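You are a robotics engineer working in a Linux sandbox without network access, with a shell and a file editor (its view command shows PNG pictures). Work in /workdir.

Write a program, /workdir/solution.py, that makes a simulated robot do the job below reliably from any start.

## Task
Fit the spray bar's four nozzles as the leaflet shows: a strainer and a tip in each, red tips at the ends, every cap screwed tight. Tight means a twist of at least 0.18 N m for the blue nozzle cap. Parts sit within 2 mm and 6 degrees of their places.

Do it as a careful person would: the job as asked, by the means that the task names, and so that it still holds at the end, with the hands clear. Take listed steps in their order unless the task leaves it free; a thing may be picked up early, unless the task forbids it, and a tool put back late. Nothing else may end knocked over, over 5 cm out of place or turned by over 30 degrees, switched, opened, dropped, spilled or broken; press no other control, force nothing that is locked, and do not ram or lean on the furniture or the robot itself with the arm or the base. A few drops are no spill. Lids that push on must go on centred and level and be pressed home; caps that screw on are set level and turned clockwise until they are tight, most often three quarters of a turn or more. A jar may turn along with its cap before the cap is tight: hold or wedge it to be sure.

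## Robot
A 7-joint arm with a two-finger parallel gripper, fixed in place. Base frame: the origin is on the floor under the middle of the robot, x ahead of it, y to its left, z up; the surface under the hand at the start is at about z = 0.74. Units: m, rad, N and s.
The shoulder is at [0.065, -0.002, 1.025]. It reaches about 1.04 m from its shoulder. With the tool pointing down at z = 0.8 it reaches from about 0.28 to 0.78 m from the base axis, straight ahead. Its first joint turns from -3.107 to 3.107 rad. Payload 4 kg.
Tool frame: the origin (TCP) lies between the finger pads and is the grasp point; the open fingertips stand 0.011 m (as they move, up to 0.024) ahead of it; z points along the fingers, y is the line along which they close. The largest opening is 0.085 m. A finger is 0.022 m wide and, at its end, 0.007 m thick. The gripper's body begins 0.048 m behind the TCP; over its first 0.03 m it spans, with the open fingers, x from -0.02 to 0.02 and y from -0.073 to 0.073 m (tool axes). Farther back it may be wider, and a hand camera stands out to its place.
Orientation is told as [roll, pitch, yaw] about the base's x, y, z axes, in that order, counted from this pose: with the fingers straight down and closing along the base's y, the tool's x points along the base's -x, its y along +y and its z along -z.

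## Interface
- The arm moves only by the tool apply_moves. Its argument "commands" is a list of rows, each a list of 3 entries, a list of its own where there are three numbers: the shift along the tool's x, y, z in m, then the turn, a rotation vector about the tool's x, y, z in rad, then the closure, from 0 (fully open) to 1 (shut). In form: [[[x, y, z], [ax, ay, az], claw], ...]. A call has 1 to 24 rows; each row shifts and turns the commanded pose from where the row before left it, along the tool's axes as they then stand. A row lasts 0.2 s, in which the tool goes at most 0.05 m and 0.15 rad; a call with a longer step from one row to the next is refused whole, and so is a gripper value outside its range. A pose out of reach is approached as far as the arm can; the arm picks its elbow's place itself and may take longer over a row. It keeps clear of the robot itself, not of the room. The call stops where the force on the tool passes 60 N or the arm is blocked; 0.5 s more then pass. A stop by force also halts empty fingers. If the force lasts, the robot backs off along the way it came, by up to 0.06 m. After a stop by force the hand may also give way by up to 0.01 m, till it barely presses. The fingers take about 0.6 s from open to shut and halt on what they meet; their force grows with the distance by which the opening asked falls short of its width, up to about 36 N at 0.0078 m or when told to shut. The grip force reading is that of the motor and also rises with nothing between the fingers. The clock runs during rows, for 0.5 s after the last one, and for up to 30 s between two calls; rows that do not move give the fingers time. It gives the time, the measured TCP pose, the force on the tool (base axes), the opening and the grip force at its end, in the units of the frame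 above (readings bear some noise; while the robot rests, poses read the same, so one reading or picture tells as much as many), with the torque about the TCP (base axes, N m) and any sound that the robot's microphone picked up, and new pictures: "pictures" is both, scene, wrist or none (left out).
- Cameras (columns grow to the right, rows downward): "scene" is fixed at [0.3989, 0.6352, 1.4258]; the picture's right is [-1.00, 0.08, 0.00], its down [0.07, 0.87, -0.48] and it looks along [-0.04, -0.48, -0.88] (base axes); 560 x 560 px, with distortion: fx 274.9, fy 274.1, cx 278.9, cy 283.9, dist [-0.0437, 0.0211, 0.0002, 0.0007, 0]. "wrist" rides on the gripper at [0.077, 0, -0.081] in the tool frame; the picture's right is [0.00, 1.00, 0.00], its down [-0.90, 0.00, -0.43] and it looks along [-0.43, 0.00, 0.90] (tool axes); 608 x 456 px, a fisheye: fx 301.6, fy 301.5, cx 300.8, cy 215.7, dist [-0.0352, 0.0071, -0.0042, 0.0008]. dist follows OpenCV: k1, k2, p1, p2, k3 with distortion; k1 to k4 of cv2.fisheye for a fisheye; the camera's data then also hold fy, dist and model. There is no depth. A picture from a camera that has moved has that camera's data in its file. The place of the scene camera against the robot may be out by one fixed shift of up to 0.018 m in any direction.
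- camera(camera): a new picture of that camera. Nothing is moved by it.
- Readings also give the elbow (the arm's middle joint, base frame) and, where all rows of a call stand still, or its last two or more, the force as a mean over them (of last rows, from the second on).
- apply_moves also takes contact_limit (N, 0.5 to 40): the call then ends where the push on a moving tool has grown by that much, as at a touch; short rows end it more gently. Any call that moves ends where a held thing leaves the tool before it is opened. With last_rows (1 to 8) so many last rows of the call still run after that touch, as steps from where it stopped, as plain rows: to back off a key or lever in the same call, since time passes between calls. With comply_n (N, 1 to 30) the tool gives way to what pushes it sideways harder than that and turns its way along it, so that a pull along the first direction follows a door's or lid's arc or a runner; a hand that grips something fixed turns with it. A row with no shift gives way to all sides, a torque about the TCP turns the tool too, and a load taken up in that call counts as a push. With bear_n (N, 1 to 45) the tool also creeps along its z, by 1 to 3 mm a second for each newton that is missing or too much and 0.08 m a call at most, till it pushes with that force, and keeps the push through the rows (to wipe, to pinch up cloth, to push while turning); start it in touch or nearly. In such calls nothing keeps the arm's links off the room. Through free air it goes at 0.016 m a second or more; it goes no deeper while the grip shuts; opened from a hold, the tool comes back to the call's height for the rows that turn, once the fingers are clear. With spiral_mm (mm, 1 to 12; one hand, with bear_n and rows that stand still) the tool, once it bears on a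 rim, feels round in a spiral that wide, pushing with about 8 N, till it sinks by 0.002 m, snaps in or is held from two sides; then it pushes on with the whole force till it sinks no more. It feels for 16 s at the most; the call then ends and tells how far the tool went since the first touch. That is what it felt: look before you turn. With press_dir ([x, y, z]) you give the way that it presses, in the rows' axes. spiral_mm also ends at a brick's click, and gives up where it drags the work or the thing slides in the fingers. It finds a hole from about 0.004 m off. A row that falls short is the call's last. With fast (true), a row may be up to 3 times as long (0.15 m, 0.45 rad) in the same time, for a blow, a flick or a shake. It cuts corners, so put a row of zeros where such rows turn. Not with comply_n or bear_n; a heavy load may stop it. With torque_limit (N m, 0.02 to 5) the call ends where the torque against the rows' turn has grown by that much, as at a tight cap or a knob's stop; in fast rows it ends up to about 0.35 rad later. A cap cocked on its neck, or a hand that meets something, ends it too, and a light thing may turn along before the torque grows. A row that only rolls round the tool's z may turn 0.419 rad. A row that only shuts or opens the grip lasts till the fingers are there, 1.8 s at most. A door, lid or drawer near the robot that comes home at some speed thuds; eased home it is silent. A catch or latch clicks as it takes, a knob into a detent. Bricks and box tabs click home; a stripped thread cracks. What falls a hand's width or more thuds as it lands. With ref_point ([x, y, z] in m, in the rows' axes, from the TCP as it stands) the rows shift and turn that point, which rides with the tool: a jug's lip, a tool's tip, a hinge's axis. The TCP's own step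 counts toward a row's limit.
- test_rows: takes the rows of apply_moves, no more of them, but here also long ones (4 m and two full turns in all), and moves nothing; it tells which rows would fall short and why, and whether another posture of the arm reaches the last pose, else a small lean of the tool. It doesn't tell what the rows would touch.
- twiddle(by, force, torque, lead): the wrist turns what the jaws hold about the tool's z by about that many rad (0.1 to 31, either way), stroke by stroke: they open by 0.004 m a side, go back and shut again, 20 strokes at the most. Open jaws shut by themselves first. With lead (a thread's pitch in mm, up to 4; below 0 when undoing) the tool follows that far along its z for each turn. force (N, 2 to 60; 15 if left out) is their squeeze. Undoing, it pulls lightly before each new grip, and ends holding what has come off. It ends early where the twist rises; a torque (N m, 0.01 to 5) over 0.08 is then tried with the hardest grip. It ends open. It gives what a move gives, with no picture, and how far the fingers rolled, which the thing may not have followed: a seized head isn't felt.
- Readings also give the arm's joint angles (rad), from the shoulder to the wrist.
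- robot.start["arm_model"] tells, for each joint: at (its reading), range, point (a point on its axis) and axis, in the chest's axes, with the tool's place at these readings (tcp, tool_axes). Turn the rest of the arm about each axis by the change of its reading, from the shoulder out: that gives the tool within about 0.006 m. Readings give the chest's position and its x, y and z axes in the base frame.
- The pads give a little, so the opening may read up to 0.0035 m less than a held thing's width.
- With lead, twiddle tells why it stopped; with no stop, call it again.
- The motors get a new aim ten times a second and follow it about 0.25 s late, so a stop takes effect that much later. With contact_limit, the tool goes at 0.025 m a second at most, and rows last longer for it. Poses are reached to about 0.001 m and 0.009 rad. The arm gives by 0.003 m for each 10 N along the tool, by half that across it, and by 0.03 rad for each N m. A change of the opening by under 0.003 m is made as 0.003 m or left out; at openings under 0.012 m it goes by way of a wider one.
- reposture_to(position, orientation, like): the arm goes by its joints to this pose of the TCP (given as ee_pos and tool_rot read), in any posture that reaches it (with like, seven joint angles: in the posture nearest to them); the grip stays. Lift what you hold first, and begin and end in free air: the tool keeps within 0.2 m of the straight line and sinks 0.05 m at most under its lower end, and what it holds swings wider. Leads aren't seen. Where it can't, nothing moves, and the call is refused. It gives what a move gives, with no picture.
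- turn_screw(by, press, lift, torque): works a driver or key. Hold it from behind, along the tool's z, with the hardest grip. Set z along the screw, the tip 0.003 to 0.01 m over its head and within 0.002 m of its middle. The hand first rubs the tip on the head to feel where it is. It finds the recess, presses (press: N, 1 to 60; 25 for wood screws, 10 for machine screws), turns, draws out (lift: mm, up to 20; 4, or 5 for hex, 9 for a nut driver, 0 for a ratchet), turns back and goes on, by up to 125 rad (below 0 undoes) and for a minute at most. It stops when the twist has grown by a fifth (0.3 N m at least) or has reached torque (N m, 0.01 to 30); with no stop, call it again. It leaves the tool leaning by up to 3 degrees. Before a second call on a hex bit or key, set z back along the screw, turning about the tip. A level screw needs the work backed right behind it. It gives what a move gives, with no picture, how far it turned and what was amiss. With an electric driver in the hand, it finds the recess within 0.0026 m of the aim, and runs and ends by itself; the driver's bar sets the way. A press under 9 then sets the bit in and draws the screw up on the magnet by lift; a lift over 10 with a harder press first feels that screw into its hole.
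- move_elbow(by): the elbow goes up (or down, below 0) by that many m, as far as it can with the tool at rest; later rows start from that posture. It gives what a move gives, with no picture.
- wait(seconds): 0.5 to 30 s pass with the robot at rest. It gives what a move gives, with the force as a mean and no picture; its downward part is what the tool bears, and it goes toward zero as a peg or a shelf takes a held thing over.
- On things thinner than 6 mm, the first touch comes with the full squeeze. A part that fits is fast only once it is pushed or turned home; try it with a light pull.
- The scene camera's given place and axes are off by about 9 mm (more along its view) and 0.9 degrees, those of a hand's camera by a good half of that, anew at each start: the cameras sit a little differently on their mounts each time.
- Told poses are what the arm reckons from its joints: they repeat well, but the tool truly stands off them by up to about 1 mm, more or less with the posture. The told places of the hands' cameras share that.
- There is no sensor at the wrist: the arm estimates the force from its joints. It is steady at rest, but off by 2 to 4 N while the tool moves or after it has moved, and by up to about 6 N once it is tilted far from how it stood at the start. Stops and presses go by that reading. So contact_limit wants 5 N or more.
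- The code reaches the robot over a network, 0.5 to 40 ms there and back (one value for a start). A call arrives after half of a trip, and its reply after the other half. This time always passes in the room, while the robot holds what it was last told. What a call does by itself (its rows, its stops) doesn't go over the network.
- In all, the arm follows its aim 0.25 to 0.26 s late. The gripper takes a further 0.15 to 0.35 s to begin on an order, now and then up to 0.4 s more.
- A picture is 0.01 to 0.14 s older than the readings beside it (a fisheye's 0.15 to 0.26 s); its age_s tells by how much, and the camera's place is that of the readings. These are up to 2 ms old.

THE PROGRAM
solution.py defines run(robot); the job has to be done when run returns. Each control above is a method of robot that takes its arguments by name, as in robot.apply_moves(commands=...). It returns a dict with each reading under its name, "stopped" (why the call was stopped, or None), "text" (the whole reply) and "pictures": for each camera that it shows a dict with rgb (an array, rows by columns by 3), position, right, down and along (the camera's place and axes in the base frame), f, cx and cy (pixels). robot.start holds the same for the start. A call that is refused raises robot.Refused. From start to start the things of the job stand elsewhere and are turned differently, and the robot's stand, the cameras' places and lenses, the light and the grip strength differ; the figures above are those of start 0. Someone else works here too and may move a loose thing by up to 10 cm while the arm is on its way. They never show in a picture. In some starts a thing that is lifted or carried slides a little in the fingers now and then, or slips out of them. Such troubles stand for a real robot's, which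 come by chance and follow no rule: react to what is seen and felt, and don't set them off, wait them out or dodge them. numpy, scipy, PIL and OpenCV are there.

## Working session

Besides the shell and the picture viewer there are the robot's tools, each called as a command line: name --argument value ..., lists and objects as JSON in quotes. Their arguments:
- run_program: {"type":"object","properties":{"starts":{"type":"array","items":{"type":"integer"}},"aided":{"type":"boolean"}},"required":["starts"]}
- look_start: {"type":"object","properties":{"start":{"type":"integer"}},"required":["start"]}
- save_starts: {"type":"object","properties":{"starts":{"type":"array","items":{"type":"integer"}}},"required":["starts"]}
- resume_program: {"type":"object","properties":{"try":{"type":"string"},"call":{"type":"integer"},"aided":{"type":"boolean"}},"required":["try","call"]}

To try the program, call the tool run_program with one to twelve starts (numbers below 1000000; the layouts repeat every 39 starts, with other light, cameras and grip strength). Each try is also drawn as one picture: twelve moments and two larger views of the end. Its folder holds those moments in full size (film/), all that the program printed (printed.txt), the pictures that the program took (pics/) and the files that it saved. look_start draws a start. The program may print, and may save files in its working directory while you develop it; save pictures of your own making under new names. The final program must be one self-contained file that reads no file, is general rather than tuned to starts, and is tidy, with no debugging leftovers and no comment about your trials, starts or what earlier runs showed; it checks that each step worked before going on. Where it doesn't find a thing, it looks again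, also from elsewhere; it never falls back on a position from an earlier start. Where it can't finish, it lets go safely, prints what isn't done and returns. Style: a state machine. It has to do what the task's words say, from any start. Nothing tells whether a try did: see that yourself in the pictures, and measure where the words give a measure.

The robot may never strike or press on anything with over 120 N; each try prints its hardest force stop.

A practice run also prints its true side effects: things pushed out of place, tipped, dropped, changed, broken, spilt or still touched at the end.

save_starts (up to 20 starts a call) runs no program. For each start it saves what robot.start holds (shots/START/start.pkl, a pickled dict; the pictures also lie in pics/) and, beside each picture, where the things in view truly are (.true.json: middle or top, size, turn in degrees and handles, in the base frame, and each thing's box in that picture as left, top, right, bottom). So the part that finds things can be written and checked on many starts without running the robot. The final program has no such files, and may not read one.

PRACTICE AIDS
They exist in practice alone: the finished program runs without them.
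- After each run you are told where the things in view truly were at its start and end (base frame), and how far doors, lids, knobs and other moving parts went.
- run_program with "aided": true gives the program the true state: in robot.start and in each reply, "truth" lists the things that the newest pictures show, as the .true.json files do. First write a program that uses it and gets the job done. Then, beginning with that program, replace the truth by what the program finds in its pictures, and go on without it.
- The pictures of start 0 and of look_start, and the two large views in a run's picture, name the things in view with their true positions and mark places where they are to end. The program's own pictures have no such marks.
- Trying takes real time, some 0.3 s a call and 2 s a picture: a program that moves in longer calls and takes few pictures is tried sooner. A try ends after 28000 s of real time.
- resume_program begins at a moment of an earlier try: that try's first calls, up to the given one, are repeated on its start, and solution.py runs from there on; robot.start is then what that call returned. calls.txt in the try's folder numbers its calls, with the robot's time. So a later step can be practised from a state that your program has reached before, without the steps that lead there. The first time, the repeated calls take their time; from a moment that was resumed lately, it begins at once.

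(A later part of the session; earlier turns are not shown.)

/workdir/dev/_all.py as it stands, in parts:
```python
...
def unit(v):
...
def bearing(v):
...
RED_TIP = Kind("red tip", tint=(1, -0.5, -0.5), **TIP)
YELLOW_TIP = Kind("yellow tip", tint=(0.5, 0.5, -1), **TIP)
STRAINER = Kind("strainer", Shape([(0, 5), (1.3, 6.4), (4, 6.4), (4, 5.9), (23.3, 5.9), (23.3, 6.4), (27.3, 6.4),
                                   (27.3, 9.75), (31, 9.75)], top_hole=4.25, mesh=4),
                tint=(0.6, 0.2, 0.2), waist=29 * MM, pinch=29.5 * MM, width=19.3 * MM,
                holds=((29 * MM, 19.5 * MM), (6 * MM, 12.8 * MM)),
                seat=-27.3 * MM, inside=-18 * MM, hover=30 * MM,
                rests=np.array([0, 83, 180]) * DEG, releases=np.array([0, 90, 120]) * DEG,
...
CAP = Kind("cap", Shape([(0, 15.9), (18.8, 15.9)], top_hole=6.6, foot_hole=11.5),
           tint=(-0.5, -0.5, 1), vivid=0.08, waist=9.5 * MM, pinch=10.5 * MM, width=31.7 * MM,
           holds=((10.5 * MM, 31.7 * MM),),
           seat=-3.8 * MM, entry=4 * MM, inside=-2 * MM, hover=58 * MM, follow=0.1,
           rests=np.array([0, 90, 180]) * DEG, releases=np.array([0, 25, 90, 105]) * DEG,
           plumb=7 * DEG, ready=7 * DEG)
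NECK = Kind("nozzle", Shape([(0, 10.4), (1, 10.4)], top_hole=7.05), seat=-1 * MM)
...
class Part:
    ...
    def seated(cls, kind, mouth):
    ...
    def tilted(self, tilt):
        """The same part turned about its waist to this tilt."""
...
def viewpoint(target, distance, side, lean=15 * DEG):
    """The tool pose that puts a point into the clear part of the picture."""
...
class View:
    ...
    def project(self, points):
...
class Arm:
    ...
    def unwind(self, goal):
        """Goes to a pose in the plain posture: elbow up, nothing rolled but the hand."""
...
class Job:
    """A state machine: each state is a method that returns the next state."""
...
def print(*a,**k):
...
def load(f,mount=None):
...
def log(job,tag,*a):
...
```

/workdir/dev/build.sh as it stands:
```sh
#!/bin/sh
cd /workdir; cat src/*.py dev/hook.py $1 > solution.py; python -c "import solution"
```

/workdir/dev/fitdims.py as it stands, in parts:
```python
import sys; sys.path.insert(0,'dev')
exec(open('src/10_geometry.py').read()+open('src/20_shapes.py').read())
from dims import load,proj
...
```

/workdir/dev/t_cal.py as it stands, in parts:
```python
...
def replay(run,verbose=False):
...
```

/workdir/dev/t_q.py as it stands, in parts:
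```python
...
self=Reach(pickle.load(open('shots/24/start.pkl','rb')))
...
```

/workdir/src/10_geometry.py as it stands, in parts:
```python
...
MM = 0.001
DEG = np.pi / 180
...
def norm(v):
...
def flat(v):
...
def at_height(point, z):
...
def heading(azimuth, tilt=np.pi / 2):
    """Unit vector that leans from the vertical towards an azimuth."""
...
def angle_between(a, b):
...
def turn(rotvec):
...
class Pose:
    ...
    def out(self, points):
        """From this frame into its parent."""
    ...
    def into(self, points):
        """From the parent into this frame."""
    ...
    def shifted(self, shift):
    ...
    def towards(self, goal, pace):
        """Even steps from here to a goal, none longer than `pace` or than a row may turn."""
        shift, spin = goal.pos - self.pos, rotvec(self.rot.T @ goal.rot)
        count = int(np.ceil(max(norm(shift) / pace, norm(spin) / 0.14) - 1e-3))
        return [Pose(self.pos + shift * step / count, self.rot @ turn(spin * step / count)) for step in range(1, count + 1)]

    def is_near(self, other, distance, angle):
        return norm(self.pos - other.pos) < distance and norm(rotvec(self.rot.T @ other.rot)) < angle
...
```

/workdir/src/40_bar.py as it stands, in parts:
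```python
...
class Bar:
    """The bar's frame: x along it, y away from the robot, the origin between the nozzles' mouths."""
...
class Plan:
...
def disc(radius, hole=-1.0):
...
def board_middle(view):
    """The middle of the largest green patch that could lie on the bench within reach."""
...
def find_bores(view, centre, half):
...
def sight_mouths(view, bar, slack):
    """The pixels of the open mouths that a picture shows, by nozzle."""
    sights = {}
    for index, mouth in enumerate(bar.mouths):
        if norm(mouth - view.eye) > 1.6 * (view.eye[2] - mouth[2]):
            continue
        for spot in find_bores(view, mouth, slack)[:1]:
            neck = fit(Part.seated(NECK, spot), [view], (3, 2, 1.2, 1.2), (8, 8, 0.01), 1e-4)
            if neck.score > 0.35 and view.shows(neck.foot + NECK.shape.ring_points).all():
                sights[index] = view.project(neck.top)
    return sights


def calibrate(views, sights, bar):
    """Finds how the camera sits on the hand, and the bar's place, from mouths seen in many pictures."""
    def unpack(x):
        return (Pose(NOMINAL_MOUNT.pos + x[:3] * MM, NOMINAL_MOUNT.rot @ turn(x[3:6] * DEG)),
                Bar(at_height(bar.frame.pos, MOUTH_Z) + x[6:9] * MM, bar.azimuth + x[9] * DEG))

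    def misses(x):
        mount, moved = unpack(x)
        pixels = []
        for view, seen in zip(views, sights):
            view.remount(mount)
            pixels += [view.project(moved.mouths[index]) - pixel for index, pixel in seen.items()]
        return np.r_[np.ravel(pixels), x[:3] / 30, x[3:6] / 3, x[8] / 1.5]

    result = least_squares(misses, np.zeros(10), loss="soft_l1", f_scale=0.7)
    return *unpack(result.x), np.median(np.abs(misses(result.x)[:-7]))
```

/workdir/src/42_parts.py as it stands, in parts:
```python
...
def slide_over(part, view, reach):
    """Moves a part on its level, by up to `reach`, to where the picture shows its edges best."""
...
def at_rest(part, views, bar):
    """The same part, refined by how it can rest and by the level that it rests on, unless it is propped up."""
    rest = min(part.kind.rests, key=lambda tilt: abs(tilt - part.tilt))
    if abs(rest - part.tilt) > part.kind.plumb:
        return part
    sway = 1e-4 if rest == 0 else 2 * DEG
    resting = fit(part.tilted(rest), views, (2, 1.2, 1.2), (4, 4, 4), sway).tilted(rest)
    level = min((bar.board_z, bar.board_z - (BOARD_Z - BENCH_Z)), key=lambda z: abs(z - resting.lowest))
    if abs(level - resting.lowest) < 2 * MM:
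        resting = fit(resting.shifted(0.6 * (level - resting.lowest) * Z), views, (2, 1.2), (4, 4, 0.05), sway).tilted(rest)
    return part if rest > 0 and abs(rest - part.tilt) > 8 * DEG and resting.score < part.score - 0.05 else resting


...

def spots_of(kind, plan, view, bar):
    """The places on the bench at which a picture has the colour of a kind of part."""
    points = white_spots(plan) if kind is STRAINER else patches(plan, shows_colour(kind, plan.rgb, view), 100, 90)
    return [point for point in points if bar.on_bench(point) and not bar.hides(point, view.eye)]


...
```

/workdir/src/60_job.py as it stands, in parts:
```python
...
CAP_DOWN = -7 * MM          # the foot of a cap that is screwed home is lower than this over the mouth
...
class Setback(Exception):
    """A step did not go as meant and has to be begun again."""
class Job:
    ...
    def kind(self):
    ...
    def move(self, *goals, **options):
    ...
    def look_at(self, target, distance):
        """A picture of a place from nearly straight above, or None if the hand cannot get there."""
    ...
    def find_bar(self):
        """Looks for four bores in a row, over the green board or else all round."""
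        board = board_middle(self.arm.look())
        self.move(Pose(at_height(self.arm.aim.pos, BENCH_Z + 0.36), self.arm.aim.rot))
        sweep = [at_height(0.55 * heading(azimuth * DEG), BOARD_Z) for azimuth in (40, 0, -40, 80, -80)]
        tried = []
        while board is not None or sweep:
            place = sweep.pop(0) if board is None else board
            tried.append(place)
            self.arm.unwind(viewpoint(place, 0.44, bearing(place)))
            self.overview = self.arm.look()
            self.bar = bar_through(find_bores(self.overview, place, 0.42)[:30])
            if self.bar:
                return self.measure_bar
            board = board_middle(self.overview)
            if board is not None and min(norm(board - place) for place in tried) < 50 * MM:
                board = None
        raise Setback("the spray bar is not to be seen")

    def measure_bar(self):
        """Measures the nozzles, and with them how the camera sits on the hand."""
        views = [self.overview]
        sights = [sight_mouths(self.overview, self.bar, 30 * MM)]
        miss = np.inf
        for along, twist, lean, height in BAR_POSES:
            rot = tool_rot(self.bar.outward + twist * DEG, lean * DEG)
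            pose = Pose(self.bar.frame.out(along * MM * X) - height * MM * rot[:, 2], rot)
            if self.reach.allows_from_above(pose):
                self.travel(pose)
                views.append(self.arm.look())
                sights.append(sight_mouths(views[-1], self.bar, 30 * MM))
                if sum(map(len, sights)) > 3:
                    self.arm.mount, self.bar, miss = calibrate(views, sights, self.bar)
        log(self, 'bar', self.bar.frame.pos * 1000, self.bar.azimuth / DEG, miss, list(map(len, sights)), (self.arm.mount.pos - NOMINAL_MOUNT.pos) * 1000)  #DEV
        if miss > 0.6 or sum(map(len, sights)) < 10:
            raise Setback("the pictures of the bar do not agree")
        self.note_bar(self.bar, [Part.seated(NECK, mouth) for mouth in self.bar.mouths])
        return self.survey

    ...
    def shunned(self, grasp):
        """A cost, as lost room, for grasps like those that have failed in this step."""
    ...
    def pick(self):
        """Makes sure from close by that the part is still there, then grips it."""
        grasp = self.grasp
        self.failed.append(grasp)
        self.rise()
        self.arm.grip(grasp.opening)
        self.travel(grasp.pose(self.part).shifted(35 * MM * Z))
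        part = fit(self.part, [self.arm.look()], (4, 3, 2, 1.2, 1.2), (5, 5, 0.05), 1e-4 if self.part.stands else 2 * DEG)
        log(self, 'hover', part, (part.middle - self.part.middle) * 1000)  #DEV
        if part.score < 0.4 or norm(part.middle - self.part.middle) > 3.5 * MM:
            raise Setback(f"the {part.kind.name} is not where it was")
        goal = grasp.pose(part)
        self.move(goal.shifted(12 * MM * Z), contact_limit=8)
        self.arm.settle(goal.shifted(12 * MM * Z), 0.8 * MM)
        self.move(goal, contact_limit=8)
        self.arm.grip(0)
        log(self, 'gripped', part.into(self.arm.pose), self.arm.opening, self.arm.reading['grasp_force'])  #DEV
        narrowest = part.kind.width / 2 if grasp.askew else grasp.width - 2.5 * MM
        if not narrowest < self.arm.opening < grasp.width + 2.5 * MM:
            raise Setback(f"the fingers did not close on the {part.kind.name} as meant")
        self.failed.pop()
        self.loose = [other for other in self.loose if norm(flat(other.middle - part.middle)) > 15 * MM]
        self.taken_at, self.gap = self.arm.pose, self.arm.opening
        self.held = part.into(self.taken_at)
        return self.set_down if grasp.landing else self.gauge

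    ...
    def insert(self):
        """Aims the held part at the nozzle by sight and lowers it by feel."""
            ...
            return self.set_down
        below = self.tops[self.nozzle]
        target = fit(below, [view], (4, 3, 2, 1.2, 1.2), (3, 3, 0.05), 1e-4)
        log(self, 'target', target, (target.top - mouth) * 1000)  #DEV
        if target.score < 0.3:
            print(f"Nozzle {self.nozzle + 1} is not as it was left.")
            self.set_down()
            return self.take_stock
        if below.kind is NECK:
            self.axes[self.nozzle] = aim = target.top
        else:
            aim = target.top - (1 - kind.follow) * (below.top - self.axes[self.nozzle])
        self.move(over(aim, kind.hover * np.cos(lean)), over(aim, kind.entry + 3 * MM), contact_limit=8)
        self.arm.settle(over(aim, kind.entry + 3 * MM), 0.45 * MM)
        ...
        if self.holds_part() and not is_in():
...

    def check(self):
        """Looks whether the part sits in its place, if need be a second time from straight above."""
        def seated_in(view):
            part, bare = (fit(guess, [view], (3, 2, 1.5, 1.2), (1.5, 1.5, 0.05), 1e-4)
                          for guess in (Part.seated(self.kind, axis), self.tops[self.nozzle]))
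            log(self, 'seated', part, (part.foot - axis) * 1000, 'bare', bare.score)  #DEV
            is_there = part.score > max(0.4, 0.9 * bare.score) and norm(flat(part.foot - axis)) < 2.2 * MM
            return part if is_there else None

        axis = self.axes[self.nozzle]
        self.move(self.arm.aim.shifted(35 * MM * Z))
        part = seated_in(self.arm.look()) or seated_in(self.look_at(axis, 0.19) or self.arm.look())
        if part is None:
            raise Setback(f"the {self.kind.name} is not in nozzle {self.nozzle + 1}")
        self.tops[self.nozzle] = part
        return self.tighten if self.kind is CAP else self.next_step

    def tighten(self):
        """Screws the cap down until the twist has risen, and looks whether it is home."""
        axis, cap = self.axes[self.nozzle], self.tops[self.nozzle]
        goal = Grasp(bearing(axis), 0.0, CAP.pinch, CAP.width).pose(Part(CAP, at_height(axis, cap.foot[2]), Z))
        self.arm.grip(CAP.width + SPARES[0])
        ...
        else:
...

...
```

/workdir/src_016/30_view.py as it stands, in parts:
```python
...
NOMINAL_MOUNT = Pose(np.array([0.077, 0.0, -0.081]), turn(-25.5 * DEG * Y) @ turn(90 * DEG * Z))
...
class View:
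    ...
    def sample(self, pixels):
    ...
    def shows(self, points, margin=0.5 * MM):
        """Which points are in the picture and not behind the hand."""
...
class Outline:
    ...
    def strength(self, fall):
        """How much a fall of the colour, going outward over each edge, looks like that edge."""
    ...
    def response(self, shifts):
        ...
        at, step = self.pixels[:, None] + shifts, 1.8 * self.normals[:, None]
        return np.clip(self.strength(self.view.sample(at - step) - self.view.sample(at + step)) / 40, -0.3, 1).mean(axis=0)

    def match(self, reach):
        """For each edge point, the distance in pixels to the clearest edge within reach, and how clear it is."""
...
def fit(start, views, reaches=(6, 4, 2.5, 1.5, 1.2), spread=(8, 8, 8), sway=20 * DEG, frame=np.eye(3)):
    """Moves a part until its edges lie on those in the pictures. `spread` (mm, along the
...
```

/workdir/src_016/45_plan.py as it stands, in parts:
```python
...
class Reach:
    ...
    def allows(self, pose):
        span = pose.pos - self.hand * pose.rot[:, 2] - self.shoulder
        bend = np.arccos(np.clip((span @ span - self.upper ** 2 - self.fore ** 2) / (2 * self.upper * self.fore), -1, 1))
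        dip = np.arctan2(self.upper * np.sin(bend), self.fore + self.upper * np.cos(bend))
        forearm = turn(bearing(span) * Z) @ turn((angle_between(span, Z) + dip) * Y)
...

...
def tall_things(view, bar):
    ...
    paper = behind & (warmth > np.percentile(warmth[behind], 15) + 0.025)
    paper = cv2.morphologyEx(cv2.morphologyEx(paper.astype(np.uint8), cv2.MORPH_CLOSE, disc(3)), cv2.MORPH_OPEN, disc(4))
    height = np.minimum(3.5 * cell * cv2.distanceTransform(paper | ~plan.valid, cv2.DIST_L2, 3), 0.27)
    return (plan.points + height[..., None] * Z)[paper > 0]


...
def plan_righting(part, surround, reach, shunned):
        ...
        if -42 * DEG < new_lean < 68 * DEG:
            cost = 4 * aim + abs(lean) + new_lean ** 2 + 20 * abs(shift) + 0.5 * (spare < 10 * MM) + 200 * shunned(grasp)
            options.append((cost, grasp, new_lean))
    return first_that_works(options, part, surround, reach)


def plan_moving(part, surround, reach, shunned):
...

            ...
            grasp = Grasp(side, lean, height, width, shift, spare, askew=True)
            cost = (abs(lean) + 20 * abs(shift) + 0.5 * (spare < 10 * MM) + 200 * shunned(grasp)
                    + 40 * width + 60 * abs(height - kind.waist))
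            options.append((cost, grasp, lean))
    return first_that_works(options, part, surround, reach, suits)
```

```bash
cd /workdir && cp -r src src_018 && python - <<'E'
import re
def sub(f,a,b):
    s=open(f).read(); assert s.count(a)==1,(f,a,s.count(a)); open(f,'w').write(s.replace(a,b))
sub('src/10_geometry.py','''        return [Pose(self.pos + shift * step / count, self.rot @ turn(spin * step / count)) for step in range(1, count + 1)]
''','''        return [Pose(self.pos + shift * step / count, self.rot @ turn(spin * step / count))
                for step in range(1, count + 1)]
''')
sub('src/30_view.py','''        return np.clip(self.strength(self.view.sample(at - step) - self.view.sample(at + step)) / 40, -0.3, 1).mean(axis=0)
''','''        fall = self.view.sample(at - step) - self.view.sample(at + step)
        return np.clip(self.strength(fall) / 40, -0.3, 1).mean(axis=0)
''')
s=open('src/30_view.py').read(); open('src/30_view.py','w').write(s.rstrip('\n')+'\n')
sub('src/42_parts.py','''        resting = fit(resting.shifted(0.6 * (level - resting.lowest) * Z), views, (2, 1.2), (4, 4, 0.05), sway).tilted(rest)
''','''        lowered = resting.shifted(0.6 * (level - resting.lowest) * Z)
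        resting = fit(lowered, views, (2, 1.2), (4, 4, 0.05), sway).tilted(rest)
''')
sub('src/45_plan.py','''        bend = np.arccos(np.clip((span @ span - self.upper ** 2 - self.fore ** 2) / (2 * self.upper * self.fore), -1, 1))
''','''        stretch = (span @ span - self.upper ** 2 - self.fore ** 2) / (2 * self.upper * self.fore)
        bend = np.arccos(np.clip(stretch, -1, 1))
''')
sub('src/45_plan.py','''    paper = cv2.morphologyEx(cv2.morphologyEx(paper.astype(np.uint8), cv2.MORPH_CLOSE, disc(3)), cv2.MORPH_OPEN, disc(4))
''','''    paper = cv2.morphologyEx(paper.astype(np.uint8), cv2.MORPH_CLOSE, disc(3))
    paper = cv2.morphologyEx(paper, cv2.MORPH_OPEN, disc(4))
''')
sub('src/45_plan.py','''            cost = 4 * aim + abs(lean) + new_lean ** 2 + 20 * abs(shift) + 0.5 * (spare < 10 * MM) + 200 * shunned(grasp)
''','''            cost = (abs(lean) + 20 * abs(shift) + 0.5 * (spare < 10 * MM) + 200 * shunned(grasp)
                    + 4 * aim + new_lean ** 2)
''')
sub('src/60_job.py','''        part = fit(self.part, [self.arm.look()], (4, 3, 2, 1.2, 1.2), (5, 5, 0.05), 1e-4 if self.part.stands else 2 * DEG)
''','''        sway = 1e-4 if self.part.stands else 2 * DEG
        part = fit(self.part, [self.arm.look()], (4, 3, 2, 1.2, 1.2), (5, 5, 0.05), sway)
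''')
sub('src/40_bar.py','''    result = least_squares(misses, np.zeros(10), loss="soft_l1", f_scale=0.7)
    return *unpack(result.x), np.median(np.abs(misses(result.x)[:-7]))
''','''    x = np.zeros(10)
    for loss in ("soft_l1", "cauchy"):
        x = least_squares(misses, x, loss=loss, f_scale=0.7).x
    return *unpack(x), np.median(np.abs(misses(x)[:-7]))
''')
sub('src/42_parts.py','''def spots_of(''','''def sight_seated(kind, axis, below, view):
    """A part in its seat on a nozzle, or None if the picture rather shows only the part below it."""
    part, bare = (fit(slide_over(guess, view, 4 * MM), [view], (3, 2, 1.5, 1.2), (1.5, 1.5, 0.05), 1e-4)
                  for guess in (Part.seated(kind, axis), below))
    return part if part.score > max(0.4, 0.9 * bare.score) else None


def sight_cap(axis, views, spread):
    """The cap on a nozzle at the height that the pictures show; `spread` (mm) is the doubt about the axis."""
    return max((fit(Part.seated(CAP, axis - depth * Z), views, (3, 2, 1.5, 1.2), (spread, spread, 3), 1e-4)
                for depth in (0, 3 * MM, 6 * MM)), key=lambda part: part.score)


def spots_of(''')
sub('src/60_job.py','''        if below.kind is NECK:
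            self.axes[self.nozzle] = aim = target.top
        else:
            aim = target.top - (1 - kind.follow) * (below.top - self.axes[self.nozzle])
''','''        self.tops[self.nozzle] = target
        self.axes[self.nozzle] = axis = self.axes[self.nozzle] + flat(target.top - below.top)
        aim = axis + kind.follow * flat(target.top - axis)
''')
s=open('src/60_job.py').read()
a=s.index('    def check(self):'); b=s.index('    def tighten(self):')
s=s[:a]+'''    def check(self):
        """Looks whether the part sits in its place, if need be a second time from straight above.
        Where the two pictures agree on a place a little aside, the bar has given way."""
        axis = self.axes[self.nozzle]
        self.move(self.arm.aim.shifted(35 * MM * Z))
        places = [axis]
        for look in (self.arm.look, lambda: self.look_at(axis, 0.19)):
            view = look()
            part = view and sight_seated(self.kind, axis, self.tops[self.nozzle], view)
            log(self, 'seated', part, part and (part.foot - axis) * 1000, 'bare')  #DEV
            if part and any(norm(flat(part.foot - place)) < 1.8 * MM for place in places):
                break
            places += [part.foot] if part else []
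        else:
            raise Setback(f"the {self.kind.name} is not in nozzle {self.nozzle + 1}")
        self.tops[self.nozzle] = part
        if self.kind is CAP or len(places) > 1:
            self.axes[self.nozzle] = at_height(part.foot, axis[2])
        return self.tighten if self.kind is CAP else self.next_step

'''+s[b:]
open('src/60_job.py','w').write(s)
sub('src/60_job.py','''        view = self.arm.look()
        self.tops[self.nozzle] = cap = max(
            (fit(Part.seated(CAP, axis - depth * Z), [view], (3, 2, 1.5, 1.2), (0.1, 0.1, 3), 1e-4)
             for depth in (0, 3 * MM, 6 * MM)), key=lambda part: part.score)
        log(self, 'tight', cap, (cap.foot - axis) * 1000)  #DEV
''','''        view = self.arm.look()
        cap = sight_cap(axis, [view], 0.1)
        log(self, 'tight', cap, (cap.foot - axis) * 1000)  #DEV
        if cap.score < 0.5 or cap.foot[2] - axis[2] >= CAP_DOWN:
            cap = sight_cap(axis, [view, self.look_at(axis, 0.19) or view], 2)
            log(self, 'tight again', cap, (cap.foot - axis) * 1000)  #DEV
        self.tops[self.nozzle], self.axes[self.nozzle] = cap, at_height(cap.foot, axis[2])
''')
sub('src/60_job.py','''        board = board_middle(self.arm.look())
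''','''        self.arm.mount = NOMINAL_MOUNT
        board = board_middle(self.arm.look())
''')
E
python dev/t_cal.py | cut -c1-130 | head -60
cat > dev/t_seat2.py <<'E'
import sys,re; sys.path.insert(0,'dev')
from ld import *
rng=np.random.default_rng(0); n=acc=0; out=[]
for run in sorted(glob.glob('runs/018_start*')+glob.glob('runs/016_start*')):
    l=[l for l in open(run+'/log.txt') if l.startswith('   bar')][-1]; m=re.match(r'   bar \[(.*?)\] (\S+)',l); bar=Bar(np.array(m[1].split(),float)*MM,float(m[2])*DEG)
    mount=load(sorted(glob.glob(run+'/v*_survey.pkl'))[0]); mount=Pose(mount.tool.into(mount.camera.pos),mount.tool.rot.T@mount.camera.rot)
    fs=sorted(glob.glob(run+'/v*_measure_bar.pkl'))[-5:]+sorted(glob.glob(run+'/v*_check.pkl'))[:1]
    for f in fs:
        v=load(f,mount)
        for i,mo in enumerate(bar.mouths):
            if 'check' in f and i==0: continue
            if angle_between(v.eye-mo,Z)<45*DEG and v.shows(Part.seated(NECK,mo).rims).all():
                for sh in (0,3):
                    a=mo+sh*MM*heading(rng.uniform(0,7)); n+=1
                    p=sight_seated(STRAINER,a,Part.seated(NECK,a),v)
                    if p: acc+=1; out.append((f,i,sh,round(p.score,2),round(angle_between(v.eye-mo,Z)/DEG),round(norm(flat(p.foot-mo))*1e3,1)))
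print(n,acc); print(*out,sep='\n')
E
python dev/t_seat2.py
```

```text
3 [-36.81  -0.31 -12.87] [-1.9  -0.06  0.15] [415.53 312.79 825.98] 0.0365110670963773
0 [-36.81  -0.31 -12.87] [-1.9  -0.06  0.15] [415.53 312.79 825.98] 0.03651244077159532
1 [-34.21 -18.13 -12.7 ] [-2.02 -0.16  0.23] [404.49 327.39 825.96] 0.04109308487266361
0 [-34.21 -18.13 -12.7 ] [-2.02 -0.16  0.23] [404.49 327.39 825.96] 0.041092688389042564
0 [-34.21 -18.13 -12.7 ] [-2.02 -0.16  0.23] [404.49 327.39 825.96] 0.04109281106192242
0 [-34.21 -18.13 -12.7 ] [-2.02 -0.16  0.23] [404.49 327.39 825.96] 0.04109296018027209
0 [-34.21 -18.13 -12.7 ] [-2.02 -0.16  0.23] [404.49 327.39 825.96] 0.041092979701915056
{0: array([231.78, 101.23]), 1: array([305.64,  98.  ]), 2: array([378.77,  99.79]), 3: array([443.06, 105.46])}
{1: array([301.2 , 205.78]), 2: array([432.82, 206.8 ]), 3: array([511.98, 251.35])}
{}
{3: array([339.62,  40.85])}
015_start10 [4.7 4.8 5.2 5.1 4.9 5.  4.9 4.9] [4, 4, 2, 3, 3, 4, 2, 3, 2] 0.14
015_start11 [4.2 4.  4.1 4.1 4.4 4.3 4.2 4.3] [4, 4, 2, 2, 3, 3, 2, 2, 2] 0.09
015_start12 [4.8 6.5 6.7 7.  7.3 7.4 7.2] [4, 4, 3, 3, 3, 4, 2, 2] 0.13
015_start15 [4.2 3.1 3.2 3.2 3.6 3.6 3.8] [4, 4, 3, 3, 3, 4, 3, 3] 0.15
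015_start16 [8.6 8.6 8.3 8.1 7.5 7.5 7.6] [4, 4, 2, 2, 3, 3, 2, 2] 0.14
015_start18 [1.6 4.6 4.5 4.6 4.6 4.6 4.5 4.5] [4, 4, 2, 2, 3, 4, 2, 1, 3] 0.15
015_start19 [1.7 2.8 3.1 3.1 3.4 3.4 3.4] [4, 4, 2, 3, 3, 4, 2, 2] 0.15
015_start20 [7.8 8.5 8.5 8.6 8.7 8.7 8.7 8.5] [4, 4, 3, 3, 2, 4, 2, 3, 3] 0.17
015_start21 [0.5 2.  2.3 2.1 2.2 2.2 2.2 2.2] [4, 4, 3, 3, 3, 4, 2, 3, 3] 0.1
015_start22 [5.3 4.9 4.5 4.1 4.1 3.7 4.  4.1] [4, 4, 2, 3, 3, 4, 2, 3, 3] 0.18
015_start23 [3.4 2.4 2.9 2.9 3.  3.  3.  3.1] [4, 4, 3, 3, 2, 4, 2, 3, 2] 0.13
015_start7 [4.8 4.8 4.5 4.2 4.2 4.2 4.1] [4, 3, 2, 2, 2, 2, 2, 3] 0.17
016_start1 [6.1 5.9 6.5 6.4 6.3 6.1 6.2] [4, 4, 2, 3, 3, 4, 2, 3] 0.14
016_start18 [2.7 4.5 4.6 4.3 4.1 4.1 4.2 4.2] [4, 4, 2, 2, 3, 4, 2, 2, 3] 0.15
016_start2 [4.8 7.  7.6 7.6 7.4 7.4 7.5 7.4] [4, 4, 2, 3, 3, 4, 2, 1, 3] 0.19
016_start25 [6.6 7.5 7.5 7.2 7.2 7.4 7.4] [4, 4, 2, 3, 3, 2, 3, 2] 0.15
016_start26 [7.1 8.  8.2 8.5 8.5 8.5 8.4 8.4] [4, 4, 3, 3, 2, 4, 3, 3, 3] 0.09
016_start27 [3.8 4.9 4.8 4.6 4.8 5.1 5.1 5. ] [4, 4, 3, 3, 2, 4, 3, 3, 3] 0.13
016_start28 [4.6 4.6 3.6 3.5 3.6 3.2 3.4 3.6] [4, 4, 3, 3, 3, 4, 3, 3, 3] 0.17
016_start3 [5.3 5.2 5.4 5.4 5.6 6.  6. ] [4, 4, 3, 3, 2, 3, 3, 3] 0.12
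016_start30 [ 9.4 12.1 11.8 11.  11.1 11.3 11.4 11.4] [4, 4, 2, 3, 2, 3, 2, 2, 3] 0.14
016_start31 [2.6 4.  4.  4.1 3.8 4.  3.7] [4, 4, 3, 3, 2, 2, 3, 3] 0.2
016_start32 [4.5 4.8 4.8 4.9 4.9 4.9 4.8 4.8] [4, 4, 3, 3, 2, 4, 2, 3, 3] 0.13
016_start33 [6.7 8.8 8.7 8.5 8.7 8.7 8.9] [4, 4, 3, 3, 3, 4, 2, 3] 0.2
017_start13 [7.5 6.4 7.5 7.5 8.  7.9 7.9 7.9] [4, 4, 3, 3, 2, 4, 2, 3, 2] 0.15
017_start29 [ 9.4 11.2 10.7 10.8 11.  11.  11.1 11. ] [4, 4, 3, 3, 2, 4, 3, 3, 3] 0.14
017_start34 [ 7.9 10.3 10.3 10.4 10.3 10.2 10.2 10.1] [4, 4, 2, 3, 2, 4, 2, 1, 3] 0.1
017_start35 [3.9 4.5 4.3 3.9 4.3 4.2 4.2 4.3] [4, 4, 3, 3, 2, 4, 3, 3, 3] 0.17
017_start37 [4.4 4.5 4.9 4.9 5.1 5.1 5.  5.1] [4, 4, 3, 3, 3, 4, 3, 3, 2] 0.1
017_start5 [10.6 10.5 10.1 10.5 10.7 10.6 10.6 10.5] [4, 4, 2, 3, 3, 4, 2, 3, 2] 0.16
018_start29 [ 9.4 11.2 10.7 10.8 11.  11.  11.1 11. ] [4, 4, 3, 3, 2, 4, 3, 3, 3] 0.13
018_start34 [ 7.6 10.1 10.1 10.2 10.1 10.1 10.2 10.1] [4, 4, 2, 3, 2, 4, 2, 2, 3] 0.11
018_start35 [5.8 4.9 3.9 3.8 4.1 4.  3.9 4. ] [4, 4, 3, 3, 2, 4, 3, 3, 3] 0.09
018_start37 [4.  4.6 4.7 5.  4.8 4.9 4.8 4.8] [4, 4, 3, 3, 3, 4, 3, 3, 2] 0.12
018_start46 [7.4 5.8 6.5 6.8 5.8 6.  6.3 6.4] [4, 4, 3, 3, 3, 4, 3, 3, 2] 0.25
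018_start48 [5.9 7.4 7.  7.4 7.6 7.9 7.9 7.8] [4, 4, 2, 3, 2, 4, 2, 3, 3] 0.12
018_start68 [39.  39.  40.7 40.7 40.7 40.7 40.7] [4, 3, 0, 1, 0, 0, 0, 0] 0.04
018_start73 [4.3 5.9 5.3 5.3 5.4 5.7 5.8 5.8] [4, 4, 3, 3, 2, 4, 3, 3, 3] 0.15
018_start74 [6.  5.  5.  5.4 5.9 5.6 5.7 5.6] [4, 4, 2, 3, 2, 4, 2, 3, 2] 0.15
018_start75 [10.  11.  11.2 11.4 11.8 11.9 12.  11.7] [4, 4, 3, 3, 3, 4, 2, 3, 3] 0.22
018_start76 [10.6 10.  10.4 10.5 10.6 10.4 10.4 10.3] [4, 4, 3, 3, 2, 4, 2, 2, 3] 0.13
018_start77 [3.8 1.7 2.5 2.3 2.3 2.2 2.1] [4, 4, 2, 2, 2, 3, 2, 2] 0.11
656 0
```

```bash
cd /workdir && python - <<'E'
def sub(f,a,b):
    s=open(f).read(); assert s.count(a)==1,(f,a,s.count(a)); open(f,'w').write(s.replace(a,b))
sub('src/40_bar.py','''    x = np.zeros(10)
    for loss in ("soft_l1", "cauchy"):
        x = least_squares(misses, x, loss=loss, f_scale=0.7).x
    return *unpack(x), np.median(np.abs(misses(x)[:-7]))
''','''    def solve():
        return least_squares(misses, np.zeros(10), loss="soft_l1", f_scale=0.7).x

    x = solve()
    strays = iter(norm(misses(x)[:-7].reshape(-1, 2)) > 6)
    sights = [{index: pixel for index, pixel in seen.items() if not next(strays)} for seen in sights]
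    x = solve()
    return *unpack(x), np.median(np.abs(misses(x)[:-7]))
''')
sub('src/40_bar.py','''        for spot in find_bores(view, mouth, slack)[:1]:
            neck = fit(Part.seated(NECK, spot), [view], (3, 2, 1.2, 1.2), (8, 8, 0.01), 1e-4)
            if neck.score > 0.35 and view.shows(neck.foot + NECK.shape.ring_points).all():
                sights[index] = view.project(neck.top)
''','''        necks = [fit(Part.seated(NECK, spot), [view], (3, 2, 1.2, 1.2), (8, 8, 0.01), 1e-4)
                 for spot in find_bores(view, mouth, slack)[:3]]
        neck = max(necks, key=lambda neck: neck.score - 8 * norm(neck.top - mouth), default=None)
        if neck and neck.score > 0.35 and view.shows(neck.foot + NECK.shape.ring_points).all():
            sights[index] = view.project(neck.top)
''')
E
python dev/t_cal.py | cut -c1-130 | head -60; sed -n '/^def sight_mouths/,$p' src/40_bar.py
```

```text
4 [3.02 0.37 0.09] [-0.23 -0.19 -0.05] [453.69 348.87 826.01] 0.03757103259280825
3 [-0.36  4.56 -0.23] [-0.2  -0.24  0.04] [454.01 343.57 826.05] 0.08520396402360575
3 [-0.22  4.02 -0.08] [-0.2  -0.1  -0.16] [454.18 343.85 825.93] 0.07581494208359629
3 [-0.23  3.93 -0.24] [-0.19 -0.09 -0.17] [454.19 343.94 826.08] 0.08703855821499928
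2 [-0.31  3.97 -0.27] [-0.18 -0.1  -0.17] [454.16 343.97 826.09] 0.08680281292066638
2 [-0.31  3.99 -0.37] [-0.19 -0.09 -0.24] [454.08 343.99 826.16] 0.11577629644004617
2 [-0.31  3.99 -0.32] [-0.19 -0.09 -0.27] [454.04 343.99 826.09] 0.1635694920695414
{0: array([231.78, 101.23]), 1: array([305.64,  98.  ]), 2: array([378.77,  99.79]), 3: array([443.06, 105.46])}
{0: array([170.19, 206.22]), 1: array([301.2 , 205.78]), 2: array([432.82, 206.8 ]), 3: array([524.93, 208.39])}
{0: array([239.86, 330.39]), 1: array([219.45, 218.19]), 2: array([205.11,  50.41])}
{1: array([233.81, 345.61]), 2: array([227.99, 207.22]), 3: array([233.28,  71.9 ])}
015_start10 [4.7 4.9 5.2 5.1 5.  5.1 5.  5.1] [4, 4, 3, 3, 3, 4, 2, 3, 2] 0.16
015_start11 [4.2 4.  4.1 4.1 4.4 4.3 4.2 4.3] [4, 4, 2, 2, 3, 3, 2, 2, 2] 0.09
015_start12 [4.8 6.5 6.7 7.1 7.3 7.4 7.2] [4, 4, 3, 3, 3, 4, 2, 3] 0.11
015_start15 [4.2 3.1 3.2 3.2 3.6 3.6 3.8] [4, 4, 3, 3, 3, 4, 3, 3] 0.15
015_start16 [8.6 8.5 8.3 8.1 7.5 7.5 7.7] [4, 4, 2, 2, 3, 3, 2, 2] 0.14
015_start18 [1.7 4.6 4.5 4.6 4.6 4.6 4.5 4.5] [4, 4, 2, 2, 3, 4, 2, 2, 3] 0.15
015_start19 [1.7 2.8 3.1 3.2 3.4 3.4 3.4] [4, 4, 2, 3, 3, 4, 2, 2] 0.14
015_start20 [7.8 8.4 8.5 8.6 8.7 8.7 8.7 8.5] [4, 4, 3, 3, 2, 4, 2, 3, 3] 0.17
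015_start21 [0.5 1.9 2.2 2.1 2.1 2.1 2.2 2.2] [4, 4, 3, 3, 3, 4, 2, 3, 3] 0.1
015_start22 [5.3 4.9 4.6 4.2 4.1 3.8 4.  4.1] [4, 4, 2, 3, 3, 4, 2, 3, 3] 0.19
015_start23 [3.4 2.4 2.9 2.9 3.  3.  2.9 3.1] [4, 4, 3, 3, 2, 4, 2, 3, 2] 0.13
015_start7 [5.3 4.8 4.5 4.3 4.2 4.2 4.1] [4, 4, 2, 2, 2, 2, 2, 3] 0.18
016_start1 [6.1 5.9 6.5 6.4 6.3 6.1 6.2] [4, 4, 2, 3, 3, 4, 2, 3] 0.14
016_start18 [2.7 4.5 4.6 4.3 4.1 4.1 4.2 4.2] [4, 4, 2, 2, 3, 4, 2, 3, 3] 0.18
016_start2 [4.8 7.  7.6 7.6 7.4 7.5 7.5 7.4] [4, 4, 2, 3, 3, 4, 2, 2, 3] 0.2
016_start25 [6.6 7.5 7.6 7.3 7.3 7.4 7.4] [4, 4, 2, 3, 3, 2, 3, 2] 0.15
016_start26 [7.1 8.  8.2 8.5 8.5 8.5 8.5 8.4] [4, 4, 3, 3, 2, 4, 3, 3, 3] 0.09
016_start27 [3.8 5.  4.8 4.6 4.8 5.1 5.  5. ] [4, 4, 3, 3, 2, 4, 3, 3, 3] 0.15
016_start28 [4.6 4.6 3.8 3.7 3.7 3.3 3.5 3.7] [4, 4, 3, 3, 3, 4, 3, 3, 3] 0.19
016_start3 [5.3 5.2 5.4 5.5 5.6 6.  6. ] [4, 4, 3, 3, 2, 3, 3, 3] 0.12
016_start30 [ 9.4 12.1 11.8 11.  11.1 11.3 11.4 11.4] [4, 4, 2, 3, 2, 3, 2, 3, 3] 0.15
016_start31 [2.6 4.  4.  4.2 3.8 3.9 3.7] [4, 4, 3, 3, 2, 2, 3, 3] 0.23
016_start32 [4.5 4.8 4.8 4.9 4.9 4.9 4.8 4.8] [4, 4, 3, 3, 2, 4, 2, 3, 3] 0.13
016_start33 [6.6 8.8 8.7 8.5 8.7 8.7 9. ] [4, 4, 3, 3, 3, 4, 2, 3] 0.2
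017_start13 [7.5 6.4 7.2 7.4 7.8 7.8 7.8 7.8] [4, 4, 3, 3, 2, 4, 2, 3, 2] 0.15
017_start29 [ 9.4 11.2 10.7 10.8 10.9 11.  11.1 11. ] [4, 4, 3, 3, 2, 4, 3, 3, 3] 0.14
017_start34 [ 7.9 10.3 10.3 10.4 10.3 10.2 10.2 10.1] [4, 4, 2, 3, 2, 4, 2, 2, 3] 0.09
017_start35 [3.9 4.5 4.3 4.  4.3 4.3 4.3 4.3] [4, 4, 3, 3, 2, 4, 3, 3, 3] 0.17
017_start37 [4.4 4.5 4.9 4.9 5.1 5.1 5.  5. ] [4, 4, 3, 3, 3, 4, 3, 3, 2] 0.11
017_start5 [10.6 10.4 10.3 10.4 10.6 10.5 10.5 10.5] [4, 4, 3, 3, 3, 4, 2, 3, 2] 0.16
018_start29 [ 9.4 11.2 10.7 10.8 11.  11.  11.1 11. ] [4, 4, 3, 3, 2, 4, 3, 3, 3] 0.12
018_start34 [ 7.6 10.1 10.1 10.2 10.1 10.1 10.2 10.1] [4, 4, 2, 3, 2, 4, 2, 2, 3] 0.11
018_start35 [5.8 4.9 3.9 3.8 4.1 4.  4.  4. ] [4, 4, 3, 3, 2, 4, 3, 3, 3] 0.1
018_start37 [4.  4.6 4.7 5.  4.8 4.9 4.8 4.8] [4, 4, 3, 3, 3, 4, 3, 3, 2] 0.12
018_start46 [7.4 5.7 6.6 6.8 5.8 5.9 6.2 6.3] [4, 4, 3, 3, 3, 4, 3, 3, 2] 0.24
018_start48 [5.9 7.4 7.  7.4 7.5 8.  7.9 7.9] [4, 4, 2, 3, 2, 4, 2, 3, 3] 0.12
018_start68 [3.  4.6 4.  3.9 4.  4.  4. ] [4, 4, 3, 3, 3, 2, 2, 2] 0.16
018_start73 [4.3 5.9 5.3 5.3 5.4 5.7 5.8 5.8] [4, 4, 3, 3, 2, 4, 3, 3, 3] 0.15
018_start74 [6.  4.9 5.  5.4 5.9 5.6 5.7 5.6] [4, 4, 2, 3, 2, 4, 2, 3, 2] 0.16
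018_start75 [10.  11.  11.2 11.4 11.7 11.8 11.9 11.6] [4, 4, 3, 3, 3, 4, 2, 3, 3] 0.22
018_start76 [10.6  9.9 10.4 10.5 10.6 10.4 10.4 10.3] [4, 4, 3, 3, 2, 4, 2, 3, 3] 0.12
018_start77 [3.8 1.7 2.5 2.3 2.2 2.2 2.1] [4, 4, 2, 2, 2, 3, 2, 2] 0.11
def sight_mouths(view, bar, slack):
    """The pixels of the open mouths that a picture shows, by nozzle."""
    sights = {}
    for index, mouth in enumerate(bar.mouths):
        if norm(mouth - view.eye) > 1.6 * (view.eye[2] - mouth[2]):
            continue
        necks = [fit(Part.seated(NECK, spot), [view], (3, 2, 1.2, 1.2), (8, 8, 0.01), 1e-4)
                 for spot in find_bores(view, mouth, slack)[:3]]
        neck = max(necks, key=lambda neck: neck.score - 8 * norm(neck.top - mouth), default=None)
        if neck and neck.score > 0.35 and view.shows(neck.foot + NECK.shape.ring_points).all():
            sights[index] = view.project(neck.top)
    return sights


def calibrate(views, sights, bar):
    """Finds how the camera sits on the hand, and the bar's place, from mouths seen in many pictures."""
    def unpack(x):
        return (Pose(NOMINAL_MOUNT.pos + x[:3] * MM, NOMINAL_MOUNT.rot @ turn(x[3:6] * DEG)),
                Bar(at_height(bar.frame.pos, MOUTH_Z) + x[6:9] * MM, bar.azimuth + x[9] * DEG))

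    def misses(x):
        mount, moved = unpack(x)
        pixels = []
        for view, seen in zip(views, sights):
            view.remount(mount)
            pixels += [view.project(moved.mouths[index]) - pixel for index, pixel in seen.items()]
        return np.r_[np.ravel(pixels), x[:3] / 30, x[3:6] / 3, x[8] / 1.5]

    def solve():
        return least_squares(misses, np.zeros(10), loss="soft_l1", f_scale=0.7).x

    x = solve()
    strays = iter(norm(misses(x)[:-7].reshape(-1, 2)) > 6)
    sights = [{index: pixel for index, pixel in seen.items() if not next(strays)} for seen in sights]
    x = solve()
    return *unpack(x), np.median(np.abs(misses(x)[:-7]))
```

```bash
cd /workdir && python - <<'E'
def sub(f,a,b):
    s=open(f).read(); assert s.count(a)==1,(f,a,s.count(a)); open(f,'w').write(s.replace(a,b))
sub('src/40_bar.py','''    def solve():
        return least_squares(misses, np.zeros(10), loss="soft_l1", f_scale=0.7).x

    x = solve()
    strays = iter(norm(misses(x)[:-7].reshape(-1, 2)) > 6)
    sights = [{index: pixel for index, pixel in seen.items() if not next(strays)} for seen in sights]
    x = solve()
    return *unpack(x), np.median(np.abs(misses(x)[:-7]))
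''','''    def solve(trusted):
        return least_squares(lambda x: trusted * misses(x), np.zeros(10), loss="soft_l1", f_scale=0.7).x

    rough = solve(trusted=True)
    best = solve(trusted=np.abs(misses(rough)) < 6)
    return *unpack(best), np.median(np.abs(misses(best)[:-7]))
''')
E
cat > dev/t_cal2.py <<'E'
from t_cal import *
o=replay('018_start68'); views,sights,bar=o[3:]
print(o[:3])
s=[sights[0],{1:sights[1][1],2:sights[1][2],3:np.array([511.98,251.35])}]
m,b,miss=calibrate(views[:2],s,bar); print((m.pos-NOMINAL_MOUNT.pos)*1e3,b.frame.pos,miss)
E
python dev/t_cal2.py; dev/build.sh; sed -n '/def check/,/def next_step/p' src/60_job.py
```

```text
([np.float64(3.046183528333171), np.float64(4.581234664137679), np.float64(4.029405524003477), np.float64(3.941212257492335), np.float64(3.9885272894898005), np.float64(4.022402020137959), np.float64(4.018390051005162)], [4, 4, 3, 3, 3, 2, 2, 2], np.float64(0.1635694920695414))
[-35.67  -0.91 -12.88] [0.42 0.31 0.83] 0.05156036149854515
    def check(self):
        """Looks whether the part sits in its place, if need be a second time from straight above.
        Where the two pictures agree on a place a little aside, the bar has given way."""
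        axis = self.axes[self.nozzle]
        self.move(self.arm.aim.shifted(35 * MM * Z))
        places = [axis]
        for look in (self.arm.look, lambda: self.look_at(axis, 0.19)):
            view = look()
            part = view and sight_seated(self.kind, axis, self.tops[self.nozzle], view)
            log(self, 'seated', part, part and (part.foot - axis) * 1000, 'bare')  #DEV
            if part and any(norm(flat(part.foot - place)) < 1.8 * MM for place in places):
                break
            places += [part.foot] if part else []
        else:
            raise Setback(f"the {self.kind.name} is not in nozzle {self.nozzle + 1}")
        self.tops[self.nozzle] = part
        if self.kind is CAP or len(places) > 1:
            self.axes[self.nozzle] = at_height(part.foot, axis[2])
        return self.tighten if self.kind is CAP else self.next_step

    def tighten(self):
        """Screws the cap down until the twist has risen, and looks whether it is home."""
        axis, cap = self.axes[self.nozzle], self.tops[self.nozzle]
        goal = Grasp(bearing(axis), 0.0, CAP.pinch, CAP.width).pose(Part(CAP, at_height(axis, cap.foot[2]), Z))
        self.arm.grip(CAP.width + SPARES[0])
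        if self.arm.aim.is_near(Pose(at_height(goal.pos, self.arm.aim.pos[2]), goal.rot), 4 * MM, 0.1):
            self.move(goal, contact_limit=12)
        else:
            self.travel(goal)
        self.arm.settle(goal, 0.6 * MM)
        tight = self.arm.screw(26, TIGHT)
        log(self, 'twiddle', brief(self.arm.reading))  #DEV
        if tight:
            tight = self.arm.screw(1, FIRM) or self.arm.screw(3, TIGHT)
            log(self, 'twiddle', brief(self.arm.reading))  #DEV
        self.arm.grip(CAP.width + SPARES[0])
        self.move(self.arm.aim.shifted(35 * MM * Z))
        view = self.arm.look()
        cap = sight_cap(axis, [view], 0.1)
        log(self, 'tight', cap, (cap.foot - axis) * 1000)  #DEV
        if cap.score < 0.5 or cap.foot[2] - axis[2] >= CAP_DOWN:
            cap = sight_cap(axis, [view, self.look_at(axis, 0.19) or view], 2)
            log(self, 'tight again', cap, (cap.foot - axis) * 1000)  #DEV
        self.tops[self.nozzle], self.axes[self.nozzle] = cap, at_height(cap.foot, axis[2])
        if tight and cap.foot[2] - axis[2] < CAP_DOWN:
            return self.next_step
        raise Setback("the cap is not yet tight")

    def next_step(self):
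```

```bash
cd /workdir && python - <<'E'
def sub(f,a,b):
    s=open(f).read(); assert s.count(a)==1,(f,a,s.count(a)); open(f,'w').write(s.replace(a,b))
sub('src/40_bar.py','''    def solve(trusted):
        return least_squares(lambda x: trusted * misses(x), np.zeros(10), loss="soft_l1", f_scale=0.7).x

    rough = solve(trusted=True)
    best = solve(trusted=np.abs(misses(rough)) < 6)
    return *unpack(best), np.median(np.abs(misses(best)[:-7]))
''','''    result = least_squares(misses, np.zeros(10), loss="soft_l1", f_scale=0.7)
    return *unpack(result.x), np.median(np.abs(misses(result.x)[:-7]))
''')
sub('src/60_job.py','''        miss = np.inf
''','''        miss, aside = np.inf, 25 * np.sin(2.4 * self.setbacks)
''')
sub('src/60_job.py','''self.bar.frame.out(along * MM * X) - height''','''self.bar.frame.out((along + aside) * MM * X) - height''')
sub('src/60_job.py','''            self.arm.unwind(viewpoint(place, 0.44, bearing(place)))
''','''            self.arm.unwind(viewpoint(place + self.elsewhere, 0.44, bearing(place)))
''')
E
cat dev/corrupt.py; diff src_018/60_job.py src/60_job.py
```

```text
_next=Job.next_step; DONE=set()
def _corrupt(job,along,across,deg):
    old=job.bar; new=Bar(old.frame.out(np.array([along,across,0])*MM),old.azimuth+deg*DEG)
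    job.tops=[t.into(old.frame).out_of(new.frame) for t in job.tops]; job.axes=[new.frame.out(old.frame.into(a)) for a in job.axes]; job.bar=new
    print('CORRUPT',along,across,deg)
def next_step(self):
    r=_next(self)
    if self.steps and self.steps[0] not in DONE:
        s=self.steps[0]; DONE.add(s)
        if s==(STRAINER,2): _corrupt(self,20,-35,3)
        if s==(YELLOW_TIP,1): self.tops[1]=Part.seated(YELLOW_TIP,self.axes[1]); self.steps.pop(0); print('SKIPPED')
        if s==(RED_TIP,3) and False: _corrupt(self,-45,0,-2)
        if s==(CAP,2): _corrupt(self,-50,-20,-4)
    return r
Job.next_step=next_step
178a179
>         self.arm.mount = NOMINAL_MOUNT
186c187
<             self.arm.unwind(viewpoint(place, 0.44, bearing(place)))
---
>             self.arm.unwind(viewpoint(place + self.elsewhere, 0.44, bearing(place)))
200c201
<         miss = np.inf
---
>         miss, aside = np.inf, 25 * np.sin(2.4 * self.setbacks)
203c204
<             pose = Pose(self.bar.frame.out(along * MM * X) - height * MM * rot[:, 2], rot)
---
>             pose = Pose(self.bar.frame.out((along + aside) * MM * X) - height * MM * rot[:, 2], rot)
311c312,313
<         part = fit(self.part, [self.arm.look()], (4, 3, 2, 1.2, 1.2), (5, 5, 0.05), 1e-4 if self.part.stands else 2 * DEG)
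---
>         sway = 1e-4 if self.part.stands else 2 * DEG
>         part = fit(self.part, [self.arm.look()], (4, 3, 2, 1.2, 1.2), (5, 5, 0.05), sway)
388,391c390,392
<         if below.kind is NECK:
<             self.axes[self.nozzle] = aim = target.top
<         else:
<             aim = target.top - (1 - kind.follow) * (below.top - self.axes[self.nozzle])
---
>         self.tops[self.nozzle] = target
>         self.axes[self.nozzle] = axis = self.axes[self.nozzle] + flat(target.top - below.top)
>         aim = axis + kind.follow * flat(target.top - axis)
423,430c424,425
<         """Looks whether the part sits in its place, if need be a second time from straight above."""
<         def seated_in(view):
<             part, bare = (fit(guess, [view], (3, 2, 1.5, 1.2), (1.5, 1.5, 0.05), 1e-4)
<                           for guess in (Part.seated(self.kind, axis), self.tops[self.nozzle]))
<             log(self, 'seated', part, (part.foot - axis) * 1000, 'bare', bare.score)  #DEV
<             is_there = part.score > max(0.4, 0.9 * bare.score) and norm(flat(part.foot - axis)) < 2.2 * MM
<             return part if is_there else None
< 
---
>         """Looks whether the part sits in its place, if need be a second time from straight above.
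>         Where the two pictures agree on a place a little aside, the bar has given way."""
433,434c428,436
<         part = seated_in(self.arm.look()) or seated_in(self.look_at(axis, 0.19) or self.arm.look())
<         if part is None:
---
>         places = [axis]
>         for look in (self.arm.look, lambda: self.look_at(axis, 0.19)):
>             view = look()
>             part = view and sight_seated(self.kind, axis, self.tops[self.nozzle], view)
>             log(self, 'seated', part, part and (part.foot - axis) * 1000, 'bare')  #DEV
>             if part and any(norm(flat(part.foot - place)) < 1.8 * MM for place in places):
>                 break
>             places += [part.foot] if part else []
>         else:
436a439,440
>         if self.kind is CAP or len(places) > 1:
>             self.axes[self.nozzle] = at_height(part.foot, axis[2])
457,459c461
<         self.tops[self.nozzle] = cap = max(
<             (fit(Part.seated(CAP, axis - depth * Z), [view], (3, 2, 1.5, 1.2), (0.1, 0.1, 3), 1e-4)
<              for depth in (0, 3 * MM, 6 * MM)), key=lambda part: part.score)
---
>         cap = sight_cap(axis, [view], 0.1)
460a463,466
>         if cap.score < 0.5 or cap.foot[2] - axis[2] >= CAP_DOWN:
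>             cap = sight_cap(axis, [view, self.look_at(axis, 0.19) or view], 2)
>             log(self, 'tight again', cap, (cap.foot - axis) * 1000)  #DEV
>         self.tops[self.nozzle], self.axes[self.nozzle] = cap, at_height(cap.foot, axis[2])
```

```bash
cd /workdir && cat > dev/corrupt2.py <<'E'

_check,_tighten=Job.check,Job.tighten; DONE=set()
def _shift(job,d):
    n=job.nozzle; job.axes[n]=job.axes[n]+d; job.tops[n]=job.tops[n].shifted(d); print('CORRUPT',d*1000)
def check(self):
    s=self.steps[0]; d={(STRAINER,1):40,(YELLOW_TIP,2):150,(RED_TIP,3):-100,(CAP,0):220,(CAP,2):-30}.get(s)
    if d is not None and s not in DONE: DONE.add(s); _shift(self,3.2*MM*heading(d*DEG))
    return _check(self)
def tighten(self):
    s=self.steps[0]
    if s==(CAP,1) and s not in DONE: DONE.add(s); _shift(self,2.8*MM*unit(flat(self.axes[1])))
    return _tighten(self)
Job.check,Job.tighten=check,tighten
E
dev/build.sh dev/corrupt2.py
```

```text
(no output)
```

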